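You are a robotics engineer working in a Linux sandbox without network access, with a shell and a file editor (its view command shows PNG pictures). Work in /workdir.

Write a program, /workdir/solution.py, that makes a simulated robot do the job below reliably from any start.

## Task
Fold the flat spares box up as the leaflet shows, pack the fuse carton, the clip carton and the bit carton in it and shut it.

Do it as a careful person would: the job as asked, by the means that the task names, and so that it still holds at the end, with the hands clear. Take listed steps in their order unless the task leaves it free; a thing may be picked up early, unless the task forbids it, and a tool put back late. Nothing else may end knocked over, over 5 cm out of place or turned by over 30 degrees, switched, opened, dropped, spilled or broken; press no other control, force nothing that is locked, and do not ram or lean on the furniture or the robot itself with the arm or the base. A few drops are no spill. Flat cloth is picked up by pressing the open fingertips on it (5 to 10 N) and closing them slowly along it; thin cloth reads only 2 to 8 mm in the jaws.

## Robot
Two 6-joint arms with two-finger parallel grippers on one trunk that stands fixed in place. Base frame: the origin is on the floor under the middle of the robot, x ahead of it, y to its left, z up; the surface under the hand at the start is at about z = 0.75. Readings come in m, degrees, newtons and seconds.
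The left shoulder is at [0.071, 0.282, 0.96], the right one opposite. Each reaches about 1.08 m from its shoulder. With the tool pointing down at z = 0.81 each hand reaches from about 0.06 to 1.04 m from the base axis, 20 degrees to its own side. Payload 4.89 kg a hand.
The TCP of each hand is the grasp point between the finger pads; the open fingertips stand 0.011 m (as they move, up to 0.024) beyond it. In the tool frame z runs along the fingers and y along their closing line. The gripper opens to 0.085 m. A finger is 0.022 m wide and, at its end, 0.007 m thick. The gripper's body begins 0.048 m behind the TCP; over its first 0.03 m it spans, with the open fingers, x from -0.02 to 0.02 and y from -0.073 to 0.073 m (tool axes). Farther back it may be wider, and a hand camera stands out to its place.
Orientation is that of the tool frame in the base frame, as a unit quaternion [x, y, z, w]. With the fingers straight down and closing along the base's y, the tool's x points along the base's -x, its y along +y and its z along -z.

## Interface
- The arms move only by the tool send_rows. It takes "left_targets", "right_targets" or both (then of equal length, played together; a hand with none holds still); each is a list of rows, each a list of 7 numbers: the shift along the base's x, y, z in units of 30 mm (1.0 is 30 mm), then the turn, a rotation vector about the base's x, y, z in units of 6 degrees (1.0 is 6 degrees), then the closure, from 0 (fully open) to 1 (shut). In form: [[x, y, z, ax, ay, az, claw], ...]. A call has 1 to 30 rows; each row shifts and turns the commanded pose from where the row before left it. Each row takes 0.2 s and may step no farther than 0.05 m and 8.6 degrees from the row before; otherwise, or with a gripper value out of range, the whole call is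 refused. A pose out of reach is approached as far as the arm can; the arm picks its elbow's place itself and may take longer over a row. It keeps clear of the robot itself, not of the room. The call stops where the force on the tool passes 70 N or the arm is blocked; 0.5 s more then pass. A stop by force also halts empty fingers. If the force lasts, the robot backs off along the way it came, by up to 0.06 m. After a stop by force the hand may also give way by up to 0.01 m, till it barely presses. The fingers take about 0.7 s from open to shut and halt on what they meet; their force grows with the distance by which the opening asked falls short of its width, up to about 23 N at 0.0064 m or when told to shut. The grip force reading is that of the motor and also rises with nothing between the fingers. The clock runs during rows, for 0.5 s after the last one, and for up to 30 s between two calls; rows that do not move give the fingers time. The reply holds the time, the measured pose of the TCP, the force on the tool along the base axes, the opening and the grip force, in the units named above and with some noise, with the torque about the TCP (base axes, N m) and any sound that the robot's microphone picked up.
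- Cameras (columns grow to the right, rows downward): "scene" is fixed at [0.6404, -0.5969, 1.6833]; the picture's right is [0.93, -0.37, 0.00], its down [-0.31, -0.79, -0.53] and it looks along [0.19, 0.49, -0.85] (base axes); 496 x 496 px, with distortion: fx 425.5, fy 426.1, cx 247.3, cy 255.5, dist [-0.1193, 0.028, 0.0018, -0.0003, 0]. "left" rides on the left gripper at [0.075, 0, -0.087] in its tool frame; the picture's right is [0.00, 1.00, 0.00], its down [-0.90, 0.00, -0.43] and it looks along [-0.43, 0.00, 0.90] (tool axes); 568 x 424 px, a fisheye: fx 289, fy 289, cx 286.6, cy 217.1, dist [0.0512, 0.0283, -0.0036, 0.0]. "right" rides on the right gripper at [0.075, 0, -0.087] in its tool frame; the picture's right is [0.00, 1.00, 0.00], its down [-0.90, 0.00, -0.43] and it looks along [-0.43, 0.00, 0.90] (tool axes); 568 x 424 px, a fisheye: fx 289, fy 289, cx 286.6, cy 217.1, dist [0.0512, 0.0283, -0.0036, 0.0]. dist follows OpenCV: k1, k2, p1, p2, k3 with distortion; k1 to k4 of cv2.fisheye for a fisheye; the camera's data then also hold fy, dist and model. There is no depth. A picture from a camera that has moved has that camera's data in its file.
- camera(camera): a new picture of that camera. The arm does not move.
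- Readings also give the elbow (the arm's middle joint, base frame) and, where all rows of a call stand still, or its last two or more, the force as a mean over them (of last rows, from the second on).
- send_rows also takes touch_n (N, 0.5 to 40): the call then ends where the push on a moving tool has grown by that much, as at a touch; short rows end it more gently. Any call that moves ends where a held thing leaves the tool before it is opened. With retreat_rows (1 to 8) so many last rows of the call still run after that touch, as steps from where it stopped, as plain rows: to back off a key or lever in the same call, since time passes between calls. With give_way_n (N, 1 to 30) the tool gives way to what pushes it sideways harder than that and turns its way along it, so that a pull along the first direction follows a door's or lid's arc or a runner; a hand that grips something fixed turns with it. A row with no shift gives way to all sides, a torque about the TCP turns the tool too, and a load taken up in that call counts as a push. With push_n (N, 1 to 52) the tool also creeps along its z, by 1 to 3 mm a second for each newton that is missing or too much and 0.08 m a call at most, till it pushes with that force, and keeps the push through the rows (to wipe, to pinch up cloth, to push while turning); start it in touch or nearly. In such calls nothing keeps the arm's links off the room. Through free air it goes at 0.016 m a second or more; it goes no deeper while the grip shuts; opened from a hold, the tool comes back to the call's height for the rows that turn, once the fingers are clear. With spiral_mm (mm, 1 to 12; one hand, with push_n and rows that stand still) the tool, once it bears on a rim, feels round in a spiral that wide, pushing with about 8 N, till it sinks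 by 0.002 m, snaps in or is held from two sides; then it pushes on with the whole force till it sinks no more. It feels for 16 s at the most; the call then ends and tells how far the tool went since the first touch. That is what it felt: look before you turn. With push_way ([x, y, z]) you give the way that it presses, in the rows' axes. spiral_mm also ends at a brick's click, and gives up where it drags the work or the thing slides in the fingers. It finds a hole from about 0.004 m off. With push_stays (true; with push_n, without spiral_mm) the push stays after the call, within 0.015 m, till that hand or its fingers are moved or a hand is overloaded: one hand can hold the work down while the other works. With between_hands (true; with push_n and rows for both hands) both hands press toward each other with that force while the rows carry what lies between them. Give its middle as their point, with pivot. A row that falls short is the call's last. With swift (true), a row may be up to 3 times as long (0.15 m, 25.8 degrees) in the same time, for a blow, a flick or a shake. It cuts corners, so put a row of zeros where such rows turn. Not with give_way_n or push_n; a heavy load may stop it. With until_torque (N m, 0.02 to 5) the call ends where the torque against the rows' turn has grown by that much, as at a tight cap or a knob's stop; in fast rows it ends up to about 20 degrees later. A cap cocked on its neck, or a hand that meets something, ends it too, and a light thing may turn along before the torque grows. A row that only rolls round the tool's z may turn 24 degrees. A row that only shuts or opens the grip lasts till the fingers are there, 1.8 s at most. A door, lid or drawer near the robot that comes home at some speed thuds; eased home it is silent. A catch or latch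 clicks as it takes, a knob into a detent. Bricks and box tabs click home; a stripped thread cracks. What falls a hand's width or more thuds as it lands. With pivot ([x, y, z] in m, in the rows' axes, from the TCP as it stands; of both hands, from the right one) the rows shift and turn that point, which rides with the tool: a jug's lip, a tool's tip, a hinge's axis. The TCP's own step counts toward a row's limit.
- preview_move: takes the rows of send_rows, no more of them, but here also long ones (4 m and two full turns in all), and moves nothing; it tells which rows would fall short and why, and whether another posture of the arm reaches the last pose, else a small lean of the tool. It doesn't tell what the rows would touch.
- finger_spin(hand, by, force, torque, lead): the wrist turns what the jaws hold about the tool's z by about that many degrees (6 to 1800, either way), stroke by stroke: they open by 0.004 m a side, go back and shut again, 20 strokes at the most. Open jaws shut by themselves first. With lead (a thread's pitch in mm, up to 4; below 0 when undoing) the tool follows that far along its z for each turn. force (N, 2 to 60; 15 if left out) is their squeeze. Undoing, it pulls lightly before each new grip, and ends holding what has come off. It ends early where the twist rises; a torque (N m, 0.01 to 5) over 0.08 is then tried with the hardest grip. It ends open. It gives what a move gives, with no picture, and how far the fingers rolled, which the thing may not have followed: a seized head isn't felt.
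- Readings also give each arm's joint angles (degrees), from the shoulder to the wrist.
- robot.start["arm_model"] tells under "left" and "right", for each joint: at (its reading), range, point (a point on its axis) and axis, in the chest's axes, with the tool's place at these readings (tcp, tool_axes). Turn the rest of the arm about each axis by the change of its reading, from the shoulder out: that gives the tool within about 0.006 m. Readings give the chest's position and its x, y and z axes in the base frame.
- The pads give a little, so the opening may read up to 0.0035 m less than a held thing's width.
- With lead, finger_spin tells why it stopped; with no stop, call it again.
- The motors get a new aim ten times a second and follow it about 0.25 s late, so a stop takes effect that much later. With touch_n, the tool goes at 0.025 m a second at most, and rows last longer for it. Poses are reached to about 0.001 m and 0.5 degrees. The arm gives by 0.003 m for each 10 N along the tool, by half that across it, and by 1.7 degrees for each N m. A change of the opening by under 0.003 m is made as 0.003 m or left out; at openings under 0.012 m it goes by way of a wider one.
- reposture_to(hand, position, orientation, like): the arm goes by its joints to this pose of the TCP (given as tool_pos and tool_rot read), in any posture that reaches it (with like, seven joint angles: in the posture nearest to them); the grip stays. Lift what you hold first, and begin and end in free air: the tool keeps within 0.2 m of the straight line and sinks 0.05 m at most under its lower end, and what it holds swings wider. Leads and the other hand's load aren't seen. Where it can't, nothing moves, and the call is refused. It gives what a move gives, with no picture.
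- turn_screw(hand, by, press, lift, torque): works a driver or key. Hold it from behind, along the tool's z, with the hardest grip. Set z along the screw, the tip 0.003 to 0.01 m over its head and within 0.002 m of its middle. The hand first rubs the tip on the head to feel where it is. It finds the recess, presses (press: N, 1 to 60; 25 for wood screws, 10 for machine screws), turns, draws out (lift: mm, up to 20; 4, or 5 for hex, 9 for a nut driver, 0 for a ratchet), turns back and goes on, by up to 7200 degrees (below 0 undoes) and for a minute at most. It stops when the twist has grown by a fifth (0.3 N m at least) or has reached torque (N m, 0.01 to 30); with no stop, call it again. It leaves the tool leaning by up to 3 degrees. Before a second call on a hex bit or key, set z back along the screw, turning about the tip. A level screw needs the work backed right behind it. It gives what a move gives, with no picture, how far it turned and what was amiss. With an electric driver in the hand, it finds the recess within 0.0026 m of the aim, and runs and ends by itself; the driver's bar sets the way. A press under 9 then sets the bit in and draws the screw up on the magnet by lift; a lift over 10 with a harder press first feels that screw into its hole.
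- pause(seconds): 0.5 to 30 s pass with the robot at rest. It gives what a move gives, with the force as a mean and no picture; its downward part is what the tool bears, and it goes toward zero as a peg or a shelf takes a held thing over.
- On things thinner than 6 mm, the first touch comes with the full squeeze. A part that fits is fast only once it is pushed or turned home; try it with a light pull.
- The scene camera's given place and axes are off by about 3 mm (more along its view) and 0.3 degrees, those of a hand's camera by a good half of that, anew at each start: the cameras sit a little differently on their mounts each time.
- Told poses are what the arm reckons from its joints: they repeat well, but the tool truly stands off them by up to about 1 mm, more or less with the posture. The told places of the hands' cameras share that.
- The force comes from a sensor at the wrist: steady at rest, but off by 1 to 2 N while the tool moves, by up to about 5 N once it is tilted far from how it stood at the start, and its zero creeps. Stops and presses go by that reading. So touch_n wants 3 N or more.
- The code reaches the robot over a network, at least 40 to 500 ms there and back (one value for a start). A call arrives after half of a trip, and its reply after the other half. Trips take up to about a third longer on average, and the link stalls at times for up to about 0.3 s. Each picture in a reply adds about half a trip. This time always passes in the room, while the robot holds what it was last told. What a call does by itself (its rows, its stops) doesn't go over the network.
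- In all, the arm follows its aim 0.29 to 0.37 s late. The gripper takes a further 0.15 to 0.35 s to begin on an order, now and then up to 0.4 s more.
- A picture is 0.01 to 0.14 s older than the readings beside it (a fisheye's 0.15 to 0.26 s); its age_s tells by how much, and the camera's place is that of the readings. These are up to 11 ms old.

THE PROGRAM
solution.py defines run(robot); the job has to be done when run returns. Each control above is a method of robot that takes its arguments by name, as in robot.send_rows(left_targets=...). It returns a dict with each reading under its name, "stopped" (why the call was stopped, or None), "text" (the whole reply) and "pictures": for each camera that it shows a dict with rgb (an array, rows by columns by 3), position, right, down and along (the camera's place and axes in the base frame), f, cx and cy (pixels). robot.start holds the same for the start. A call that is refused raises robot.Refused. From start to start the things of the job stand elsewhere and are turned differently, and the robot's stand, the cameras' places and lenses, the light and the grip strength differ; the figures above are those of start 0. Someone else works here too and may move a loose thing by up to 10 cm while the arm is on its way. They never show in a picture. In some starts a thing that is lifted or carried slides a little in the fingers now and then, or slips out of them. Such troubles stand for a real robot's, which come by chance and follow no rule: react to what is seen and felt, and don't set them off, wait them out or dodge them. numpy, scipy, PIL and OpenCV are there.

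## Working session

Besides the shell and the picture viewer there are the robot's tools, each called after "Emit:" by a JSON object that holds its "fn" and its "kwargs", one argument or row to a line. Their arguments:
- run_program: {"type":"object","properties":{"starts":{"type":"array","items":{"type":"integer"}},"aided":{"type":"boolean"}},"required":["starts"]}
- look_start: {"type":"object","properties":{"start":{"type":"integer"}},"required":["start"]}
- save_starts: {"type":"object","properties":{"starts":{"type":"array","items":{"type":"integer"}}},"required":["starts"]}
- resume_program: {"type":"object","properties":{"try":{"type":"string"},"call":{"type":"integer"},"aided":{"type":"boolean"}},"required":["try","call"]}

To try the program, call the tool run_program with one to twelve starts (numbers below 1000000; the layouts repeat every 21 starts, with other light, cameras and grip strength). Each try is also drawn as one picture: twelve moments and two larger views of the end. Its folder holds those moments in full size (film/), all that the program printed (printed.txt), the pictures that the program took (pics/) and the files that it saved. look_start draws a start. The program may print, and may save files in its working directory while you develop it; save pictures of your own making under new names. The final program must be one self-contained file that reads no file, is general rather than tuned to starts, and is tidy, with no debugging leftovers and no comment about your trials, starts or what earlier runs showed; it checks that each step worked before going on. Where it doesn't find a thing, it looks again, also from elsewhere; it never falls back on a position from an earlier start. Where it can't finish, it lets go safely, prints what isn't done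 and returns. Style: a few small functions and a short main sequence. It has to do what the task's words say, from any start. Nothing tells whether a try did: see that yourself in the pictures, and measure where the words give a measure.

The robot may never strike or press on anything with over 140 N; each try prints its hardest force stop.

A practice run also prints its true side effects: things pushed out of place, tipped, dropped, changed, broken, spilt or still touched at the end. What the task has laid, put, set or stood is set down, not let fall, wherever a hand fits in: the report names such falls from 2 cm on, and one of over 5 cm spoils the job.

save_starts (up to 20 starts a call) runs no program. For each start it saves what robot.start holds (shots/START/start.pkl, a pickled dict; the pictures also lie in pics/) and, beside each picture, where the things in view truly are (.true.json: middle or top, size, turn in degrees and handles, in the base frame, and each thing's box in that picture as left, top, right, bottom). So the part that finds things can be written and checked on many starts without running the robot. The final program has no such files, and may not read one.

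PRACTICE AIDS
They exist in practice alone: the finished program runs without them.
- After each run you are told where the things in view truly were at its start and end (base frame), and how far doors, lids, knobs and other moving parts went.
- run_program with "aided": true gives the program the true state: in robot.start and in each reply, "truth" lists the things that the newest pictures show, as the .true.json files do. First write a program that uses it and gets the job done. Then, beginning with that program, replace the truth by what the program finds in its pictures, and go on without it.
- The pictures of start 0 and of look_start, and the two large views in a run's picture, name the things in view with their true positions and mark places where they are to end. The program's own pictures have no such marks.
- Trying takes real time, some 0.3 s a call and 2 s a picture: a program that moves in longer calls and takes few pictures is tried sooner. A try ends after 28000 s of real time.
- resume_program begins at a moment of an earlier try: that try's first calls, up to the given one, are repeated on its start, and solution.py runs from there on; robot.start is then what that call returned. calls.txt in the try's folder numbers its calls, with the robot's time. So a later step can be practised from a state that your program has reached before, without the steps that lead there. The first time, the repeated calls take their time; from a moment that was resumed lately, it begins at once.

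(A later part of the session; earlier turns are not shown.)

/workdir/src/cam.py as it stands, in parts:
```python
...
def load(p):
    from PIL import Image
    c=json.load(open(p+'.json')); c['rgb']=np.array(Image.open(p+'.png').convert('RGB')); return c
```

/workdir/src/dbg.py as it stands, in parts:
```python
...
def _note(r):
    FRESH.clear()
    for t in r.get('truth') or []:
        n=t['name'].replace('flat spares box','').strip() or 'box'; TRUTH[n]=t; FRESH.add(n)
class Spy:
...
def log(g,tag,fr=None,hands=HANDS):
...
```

View /workdir/v/mont.png

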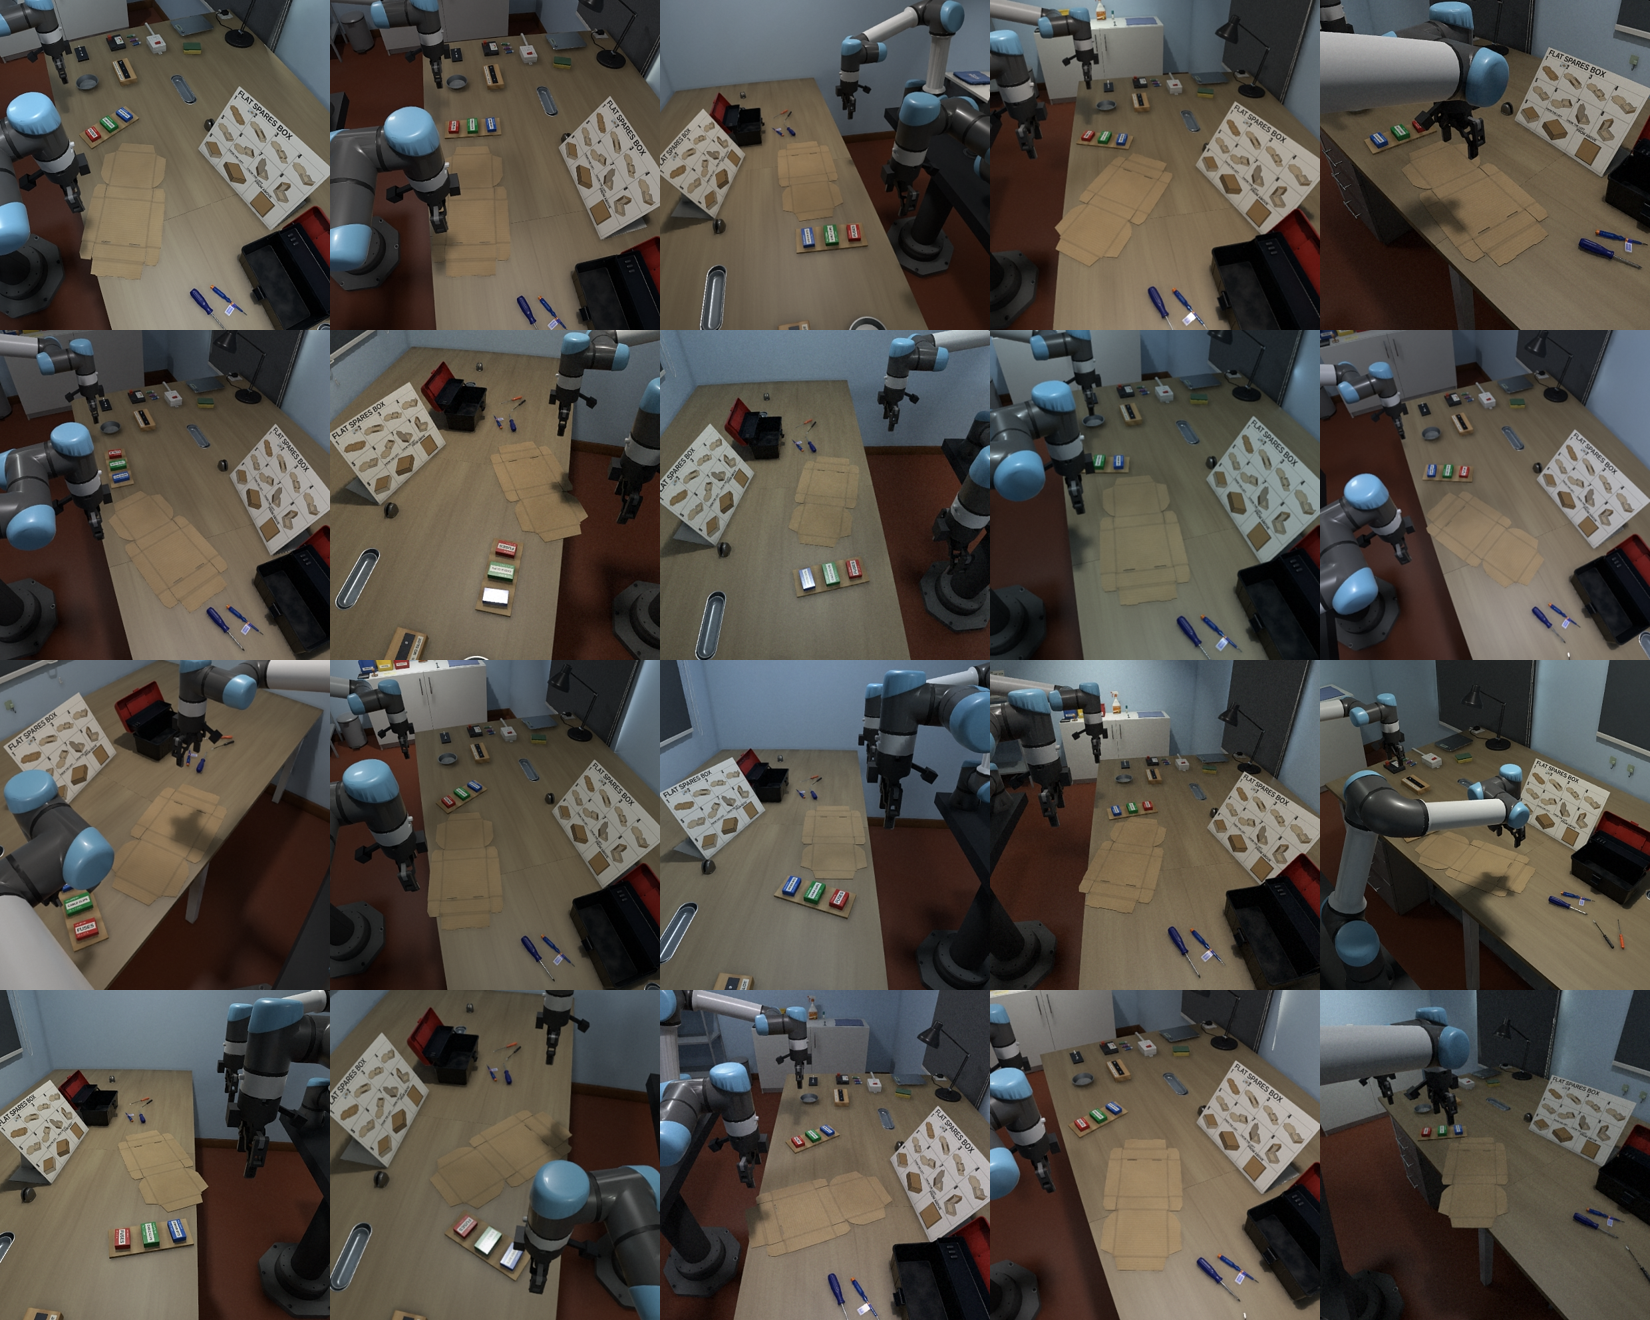

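```bash
cd /workdir; cat > lay.py <<'E'
import json,glob,numpy as np
EDGE=[500,560,500,550,555,600,605,605,500,600,505,650,550,550,510,655,500,500,605,600]
def things(i):
    T={}
    for f in glob.glob(f'shots/{i}/pics/*.true.json'):
        for t in json.load(open(f))['things']: T[t['name']]=t
    return T
HALF=[(-190,82),(-142.5,84),(-143.5,125),(-123,134.5),(120,134.5),(139.5,125),(142,84),(148,97),(160,107),(175,116),(189,123),(277,123),(292,84),(300,77),(339.5,65)]
OUT=np.array(HALF+[(x,-y) for x,y in HALF[::-1]])
def rot(p,a): c,s=np.cos(np.radians(a)),np.sin(np.radians(a)); return np.asarray(p,float)@np.array([[c,s],[-s,c]])
def rect(t): w,h=np.array(t['size'][:2])*500; return rot([(w,h),(-w,h),(-w,-h),(w,-h)],t['yaw'])+np.array(t['centre'][:2])*1000
E
python3 - <<'E'
from lay import *
import cv2
M=np.full((4*330,5*330,3),255,np.uint8)
for i in range(20):
    T=things(i); im=np.full((330,330,3),255,np.uint8)
    P=lambda p: np.int32(np.c_[165-(np.array(p)[:,1]+50)/3.6, 330-(np.array(p)[:,0]-EDGE[i]+250)/3.6])
    cv2.polylines(im,[P([(EDGE[i],-900),(EDGE[i],900)])],0,(0,0,0))
    for n,t in T.items():
        if n=='flat spares box':
            cv2.polylines(im,[P(rot(OUT,t['yaw']+90)+np.array(t['centre'][:2])*1000)],1,(0,120,200))
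        elif 'size' in t and 'centre' in t: cv2.polylines(im,[P(rect(t))],1,(200,0,0))
    cv2.polylines(im,[P(OUT+[EDGE[i]+32,-90])],1,(0,180,0))
    cv2.putText(im,f'{i} e{EDGE[i]}',(5,320),0,.5,(0,0,0)); im[0]=0; im[:,0]=0
    M[330*(i//5):330*(i//5+1),330*(i%5):330*(i%5+1)]=im
    b=T['flat spares box']; bd=T.get('spares board')
    print(i,b['centre'],(b['yaw']+90+180)%360-180, bd and (rect(bd)[:,1].min().round(), rect(bd)[:,0].max().round(), bd['yaw']), [T[n+' carton']['yaw'] for n in('fuse','clip','bit') if n+' carton' in T])
cv2.imwrite('v/lay.png',M)
E
```

```text
0 [0.644, -0.203, 0.751] 64.0 (np.float64(145.0), np.float64(845.0), -70.0) [-74.0, -70.0, -66.0]
1 [0.707, -0.218, 0.751] 82.0 (np.float64(158.0), np.float64(901.0), -96.0) [-100.0, -96.0, -92.0]
2 [0.739, -0.137, 0.751] 89.0 (np.float64(239.0), np.float64(837.0), -94.0) [-98.0, -94.0, -90.0]
3 [0.793, -0.038, 0.751] -125.0 (np.float64(191.0), np.float64(850.0), -109.0) [-113.0, -109.0, -105.0]
4 [0.735, -0.228, 0.751] 82.0 (np.float64(159.0), np.float64(883.0), 81.0) [77.0, 81.0, 85.0]
5 [0.839, -0.285, 0.751] 106.0 (np.float64(106.0), np.float64(811.0), 176.0) [172.0, 176.0, -180.0]
6 [0.76, -0.192, 0.751] 117.0 None [-4.0, 0.0, 4.0]
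7 [0.808, -0.271, 0.751] 80.0 (np.float64(118.0), np.float64(955.0), -79.0) [-83.0, -79.0, -75.0]
8 [0.732, -0.191, 0.751] 82.0 (np.float64(172.0), np.float64(795.0), -106.0) [-110.0, -106.0, -102.0]
9 [0.776, -0.04, 0.751] -60.0 (np.float64(178.0), np.float64(917.0), 64.0) [60.0, 64.0, 68.0]
10 [0.675, -0.28, 0.751] 99.0 (np.float64(68.0), np.float64(853.0), -119.0) [-123.0, -119.0, -115.0]
11 [0.781, -0.181, 0.751] 79.0 (np.float64(167.0), np.float64(990.0), -62.0) [-66.0, -62.0, -58.0]
12 [0.714, -0.246, 0.751] 93.0 (np.float64(93.0), np.float64(892.0), -107.0) [-111.0, -107.0, -103.0]
13 [0.696, -0.068, 0.751] 71.0 (np.float64(261.0), np.float64(887.0), 98.0) [94.0, 98.0, 102.0]
14 [0.727, -0.243, 0.751] 109.0 (np.float64(80.0), np.float64(819.0), -99.0) [-103.0, -99.0, -95.0]
15 [0.837, -0.13, 0.751] 115.0 (np.float64(233.0), np.float64(933.0), 105.0) [101.0, 105.0, 109.0]
16 [0.679, -0.065, 0.751] 48.0 (np.float64(232.0), np.float64(852.0), 66.0) [62.0, 66.0, 70.0]
17 [0.671, -0.169, 0.751] 19.0 (np.float64(153.0), np.float64(842.0), -58.0) [-62.0, -58.0, -54.0]
18 [0.839, -0.047, 0.751] -114.0 (np.float64(242.0), np.float64(909.0), -73.0) [-77.0, -73.0, -69.0]
19 [0.765, -0.051, 0.751] -127.0 (np.float64(135.0), np.float64(888.0), -119.0) [-123.0, -119.0, -115.0]
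```

View /workdir/v/lay.png

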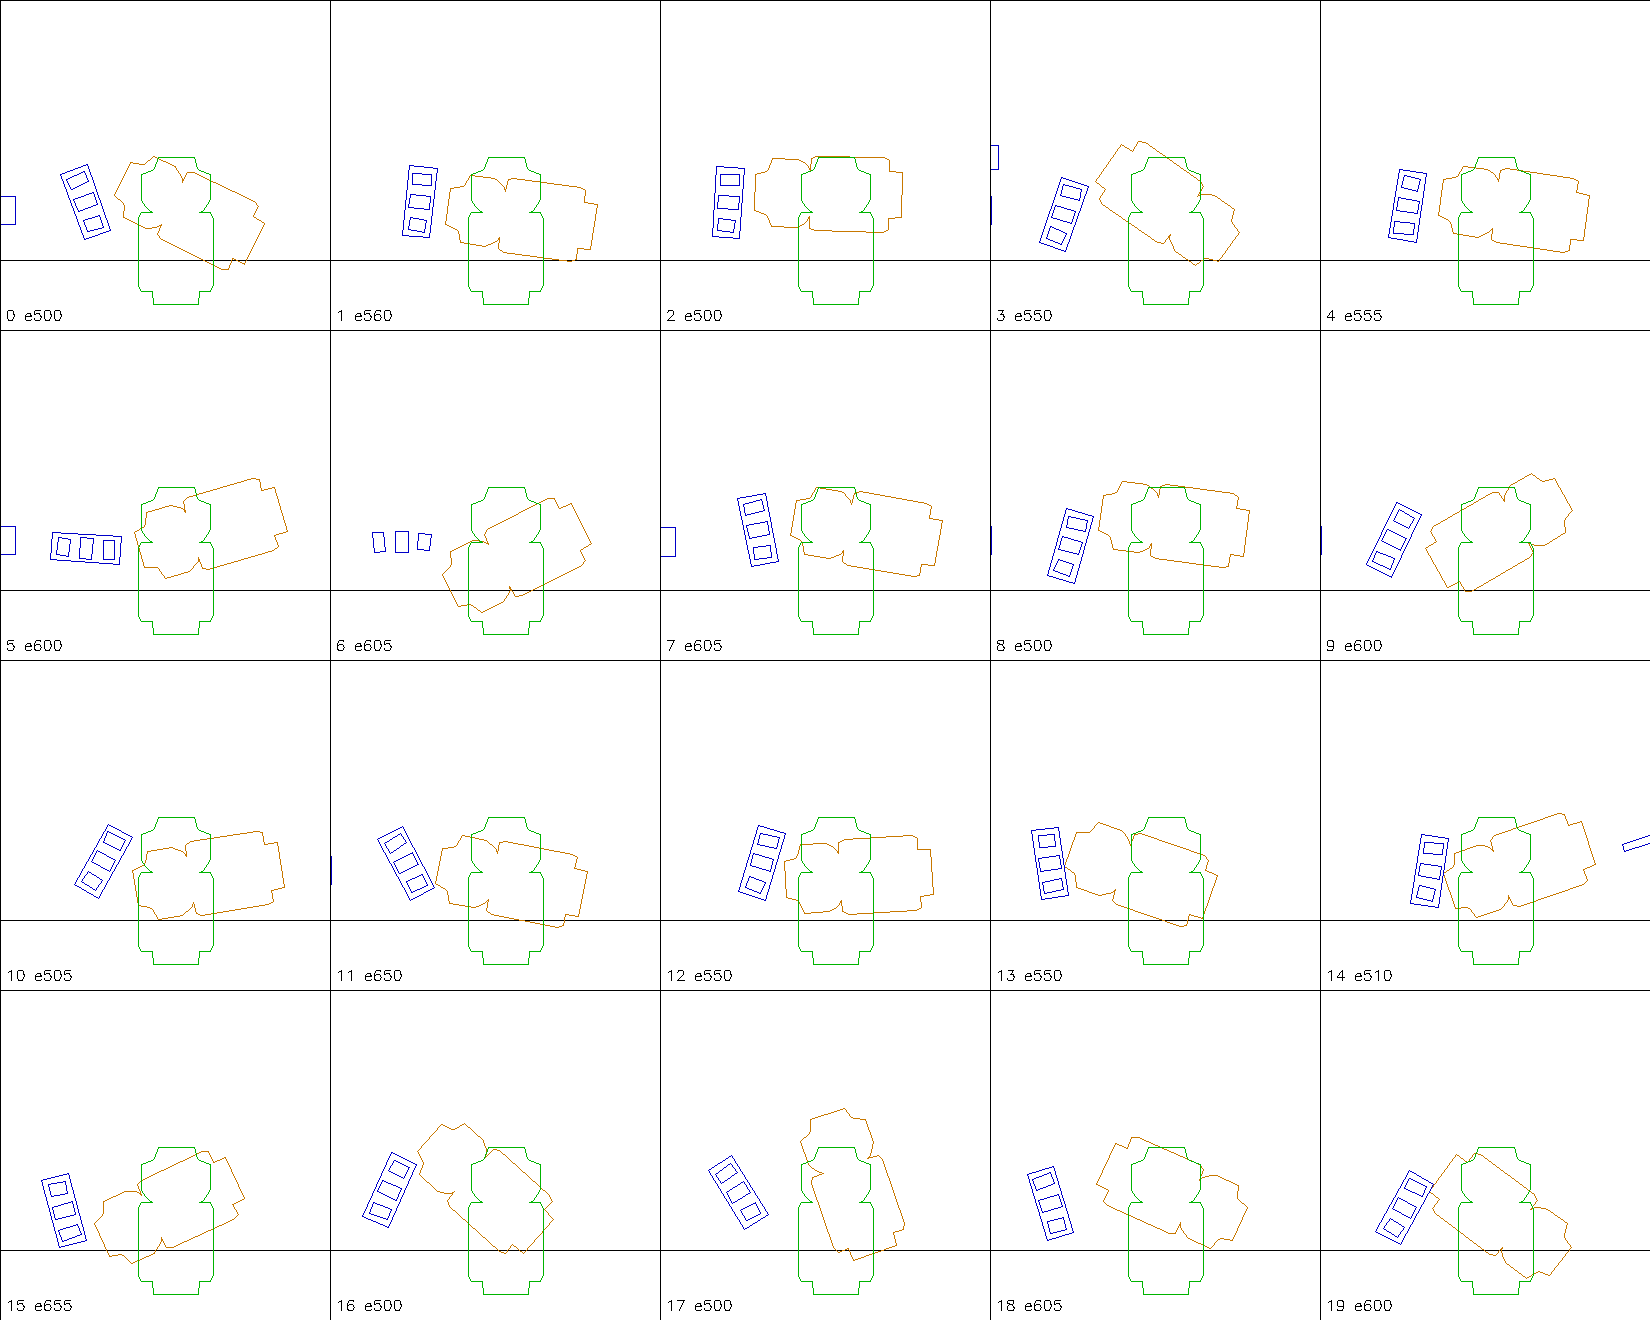

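```bash
cd /workdir
python3 - <<'E'
import sys; sys.path.insert(0,'src')
from cam import *
rows=[]
for i in (0,5,8,9,14,19):
    c=load(f'shots/{i}/pics/000_right'); im=c['rgb'].astype(np.float32)
    L=np.log(cv2.GaussianBlur(im,(0,0),.8)+4)
    a=L[...,0]-L[...,2]; b=L[...,0]-L[...,1]
    f=lambda x,lo,hi: np.repeat(np.clip((x-lo)/(hi-lo)*255,0,255)[...,None],3,2)
    m=np.median(a[50:250]); m2=np.median(b[50:250])
    rows.append(cv2.resize(np.hstack([im,f(a,m-.3,m+.3),f(b,m2-.15,m2+.15)]).astype(np.uint8),None,fx=.5,fy=.5,interpolation=cv2.INTER_AREA))
M=np.hstack([np.vstack(rows[:3]),np.vstack(rows[3:])])
cv2.imwrite('v/a.png',M[...,::-1])
E
```

```text
(no output)
```

View /workdir/v/a.png

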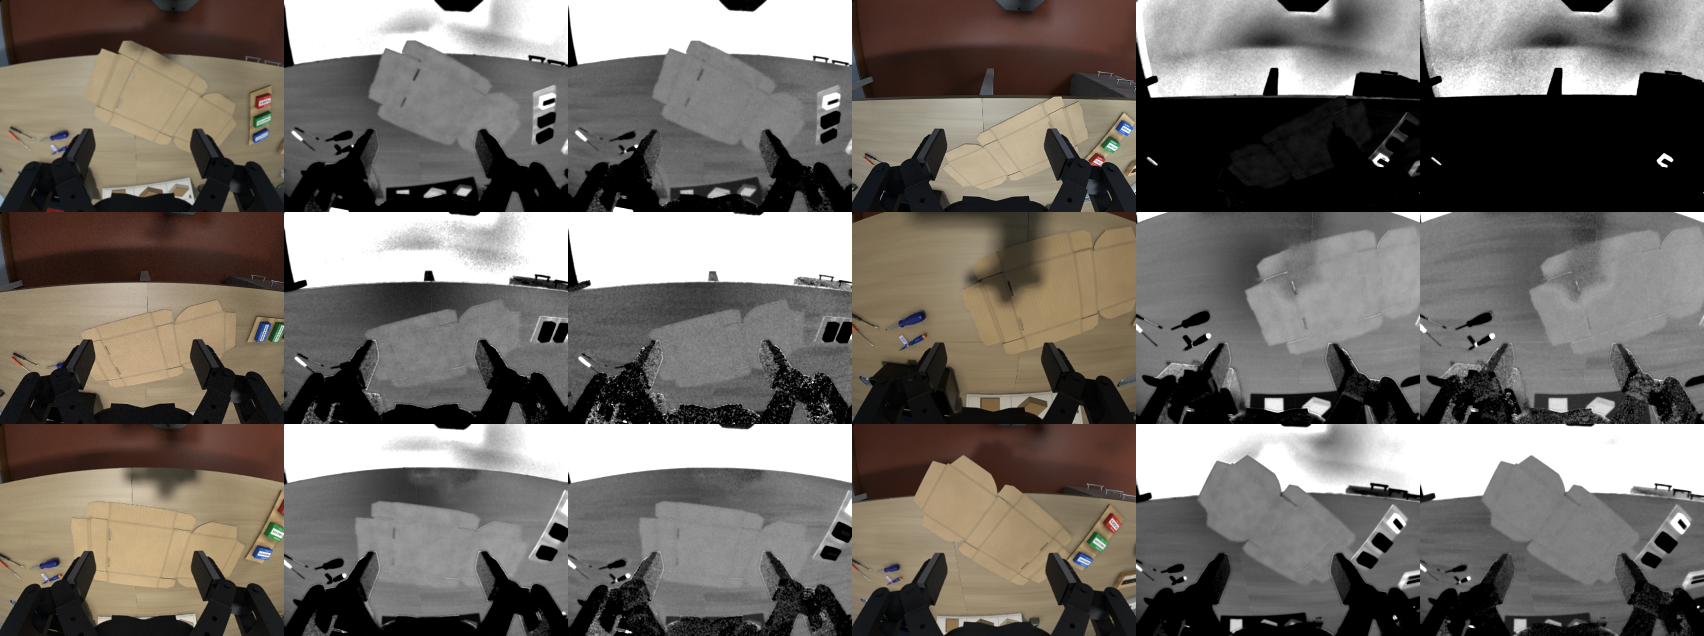

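```bash
cd /workdir; ls runs/032_start2/pics | head; sed -n '/^def run/,$p' runs/018_start2/solution.py; sed -n '/^def run/,$p' runs/021_start2/solution.py; cat runs/021_start2/printed.txt | cut -c1-220
```

```text
185_scene.json
185_scene.png
186_scene.json
186_scene.png
208_scene.json
208_scene.png
212_scene.json
212_scene.png
def run(robot):
    g=Rig(Spy(robot)); g.picture('scene'); fr=true_frame()
    press(g,'right',fr,(25,-25),(10,-20),90); side(g,'left',fr)
    g.move(left=park(g,'left',fr)); lift_off(g,'right',fr); g.move(right=park(g,'right',fr))
    press(g,'left',fr,(10,25),(0,22),-90); side(g,'right',fr)
    ear(g,'right',fr,-1); ear(g,'right',fr,1)
    g.move(right=park(g,'right',fr)); lift_off(g,'left',fr); g.move(left=park(g,'left',fr))
    g.picture('scene'); fr=true_frame()
    press(g,'right',fr,(25,-25),(10,-20),90)
    ear(g,'left',fr,1); ear(g,'left',fr,-1)
    g.picture('scene'); fr=true_frame()
    P=lambda f,phi: roll_pose(fr,f,phi,35)
    under=changed(P(0,0),by=(-6,0,-38)); out=changed(under,by=(-28,0,20))
    g.move(left=[changed(out,z=100),out,out,under])
    g.move(left=[P(f,0) for f in range(-15,91,5)],wait=1); log(g,'F90',fr,['left'])
    for a in (30,60,90,120,150):
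        if g.move(left=[P(90,b) for b in range(a-25,a+1,5)],wait=1): return
        log(g,f'phi{a}',fr,['left'])
        if np.linalg.norm(g.force('left'))>25: return
    g.pause(4); log(g,'held',fr)
    g.move(left=[P(90,b) for b in range(140,0,-15)]+[P(f,0) for f in (90,80,70)]+[changed(P(70,0),z=120)]); log(g,'rest',fr)
def run(robot):
    g=Rig(Spy(robot)); g.picture('scene'); fr=true_frame(); fr[0]+=2
    P=lambda f,phi: front_pose(fr,f,phi,35)
    under=changed(P(0,0),by=(-8,0,-38)); out=changed(under,by=(-28,0,20))
    g.move(left=[changed(out,z=100),out,out,under])
    g.move(left=[P(f,0) for f in range(-15,91,5)]+[P(90,b) for b in range(5,121,5)],wait=1); log(g,'phi120',fr,['left'])
    for gap,z in ((42,29),(38,20),(33,13),(28,9),(24,9),(19,11),(14,13),(10,14),(0,15)):
        g.move(left=pose(fr,(-89+max(gap,10)/2,35,z),-90,gap=gap),step=3,wait=3); log(g,f'g{gap} {g.reply["left_gripper_force"]:.0f}N',fr,['left'])
    g.move(left=changed(g.aim['left'],by=(0,0,-8)),step=2,wait=3); log(g,'down',fr,['left'])
    g.move(left=changed(g.aim['left'],gap=30),wait=5); log(g,'open',fr)
    g.move(left=changed(g.aim['left'],z=110)); g.picture('left'); log(g,'up',fr)
  4 phi120    l[-69.8  34.6  40.6]g38 f[0.2 2.1 4.4] box(3,-1,0,h0,t0) L=90 R=90 lf=93 rf=93 lb=79 rb=80 F=90 T=94 I=17
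  5 g42 2N    l[-66.   34.6  31.6]g42 f[1.4 0.7 6.6] box(2,-1,0,h0,t0) L=90 R=90 lf=92 rf=92 lb=79 rb=80 F=91 T=98 I=24
  6 g38 2N    l[-68.1  34.6  22.9]g40 f[ 2.5 -0.5  6.1] box(2,-1,0,h0,t0) L=90 R=90 lf=90 rf=90 lb=79 rb=80 F=90 T=99 I=43
  7 g33 2N    l[-71.3  35.   13.7]g34 f[1.5 0.1 2.6] box(2,-1,0,h0,t0) L=90 R=90 lf=90 rf=90 lb=79 rb=80 F=90 T=97 I=50
  8 g28 1N    l[-73.6  34.3   9.9]g29 f[2.  0.1 3.5] box(2,-1,0,h0,t0) L=90 R=90 lf=90 rf=90 lb=79 rb=80 F=90 T=98 I=58
  9 g24 4N    l[-74.2  34.6   9.3]g25 f[ 5.1 -1.3  2.2] box(2,-0,0,h0,t0) L=90 R=90 lf=90 rf=90 lb=79 rb=80 F=89 T=97 I=61
 10 g19 12N   l[-76.8  34.5  10. ]g22 f[ 6.6 -2.4  0. ] box(1,-0,0,h0,t0) L=90 R=90 lf=90 rf=90 lb=79 rb=80 F=89 T=90 I=72
 11 g14 7N    l[-80.1  34.8  10.9]g16 f[ 5.7 -2.4 -2.2] box(1,-0,0,h0,t0) L=90 R=90 lf=90 rf=90 lb=79 rb=80 F=89 T=74 I=97
 12 g10 6N    l[-82.6  34.6  11.4]g12 f[ 3.6 -1.3 -5.2] box(0,0,0,h0,t0) L=90 R=90 lf=90 rf=90 lb=79 rb=80 F=90 T=70 I=107
 13 g0 39N    l[-83.4  34.9  11.6]g9 f[-0.9  2.  -5.6] box(0,0,1,h0,t0) L=90 R=90 lf=90 rf=90 lb=79 rb=80 F=90 T=70 I=110
 14 down      l[-83.2  34.7  11.4]g9 f[-2.8  1.8 10.6] box(0,0,0,h0,t0) L=90 R=90 lf=90 rf=90 lb=79 rb=80 F=90 T=70 I=110
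 15 open      l[-83.4  34.7   6.4]g30 f[ 0.1 -0.   0.1] r[ 24.9 -24.9   5.8]g0 f[-0.6 -0.5 18.3] box(0,0,0,h0,t0) L=90 R=90 lf=90 rf=90 lb=79 rb=80 F=90 T=76 I=103
 17 up        l[-83.7  34.7 110. ]g30 f[ 0.3  0.2 -0.3] r[ 24.9 -24.9   5.8]g0 f[-0.4 -0.7 17.8] box(0,0,0,h0,t0) L=90 R=90 lf=90 rf=90 lb=79 rb=80 F=90 T=77 I=102
```

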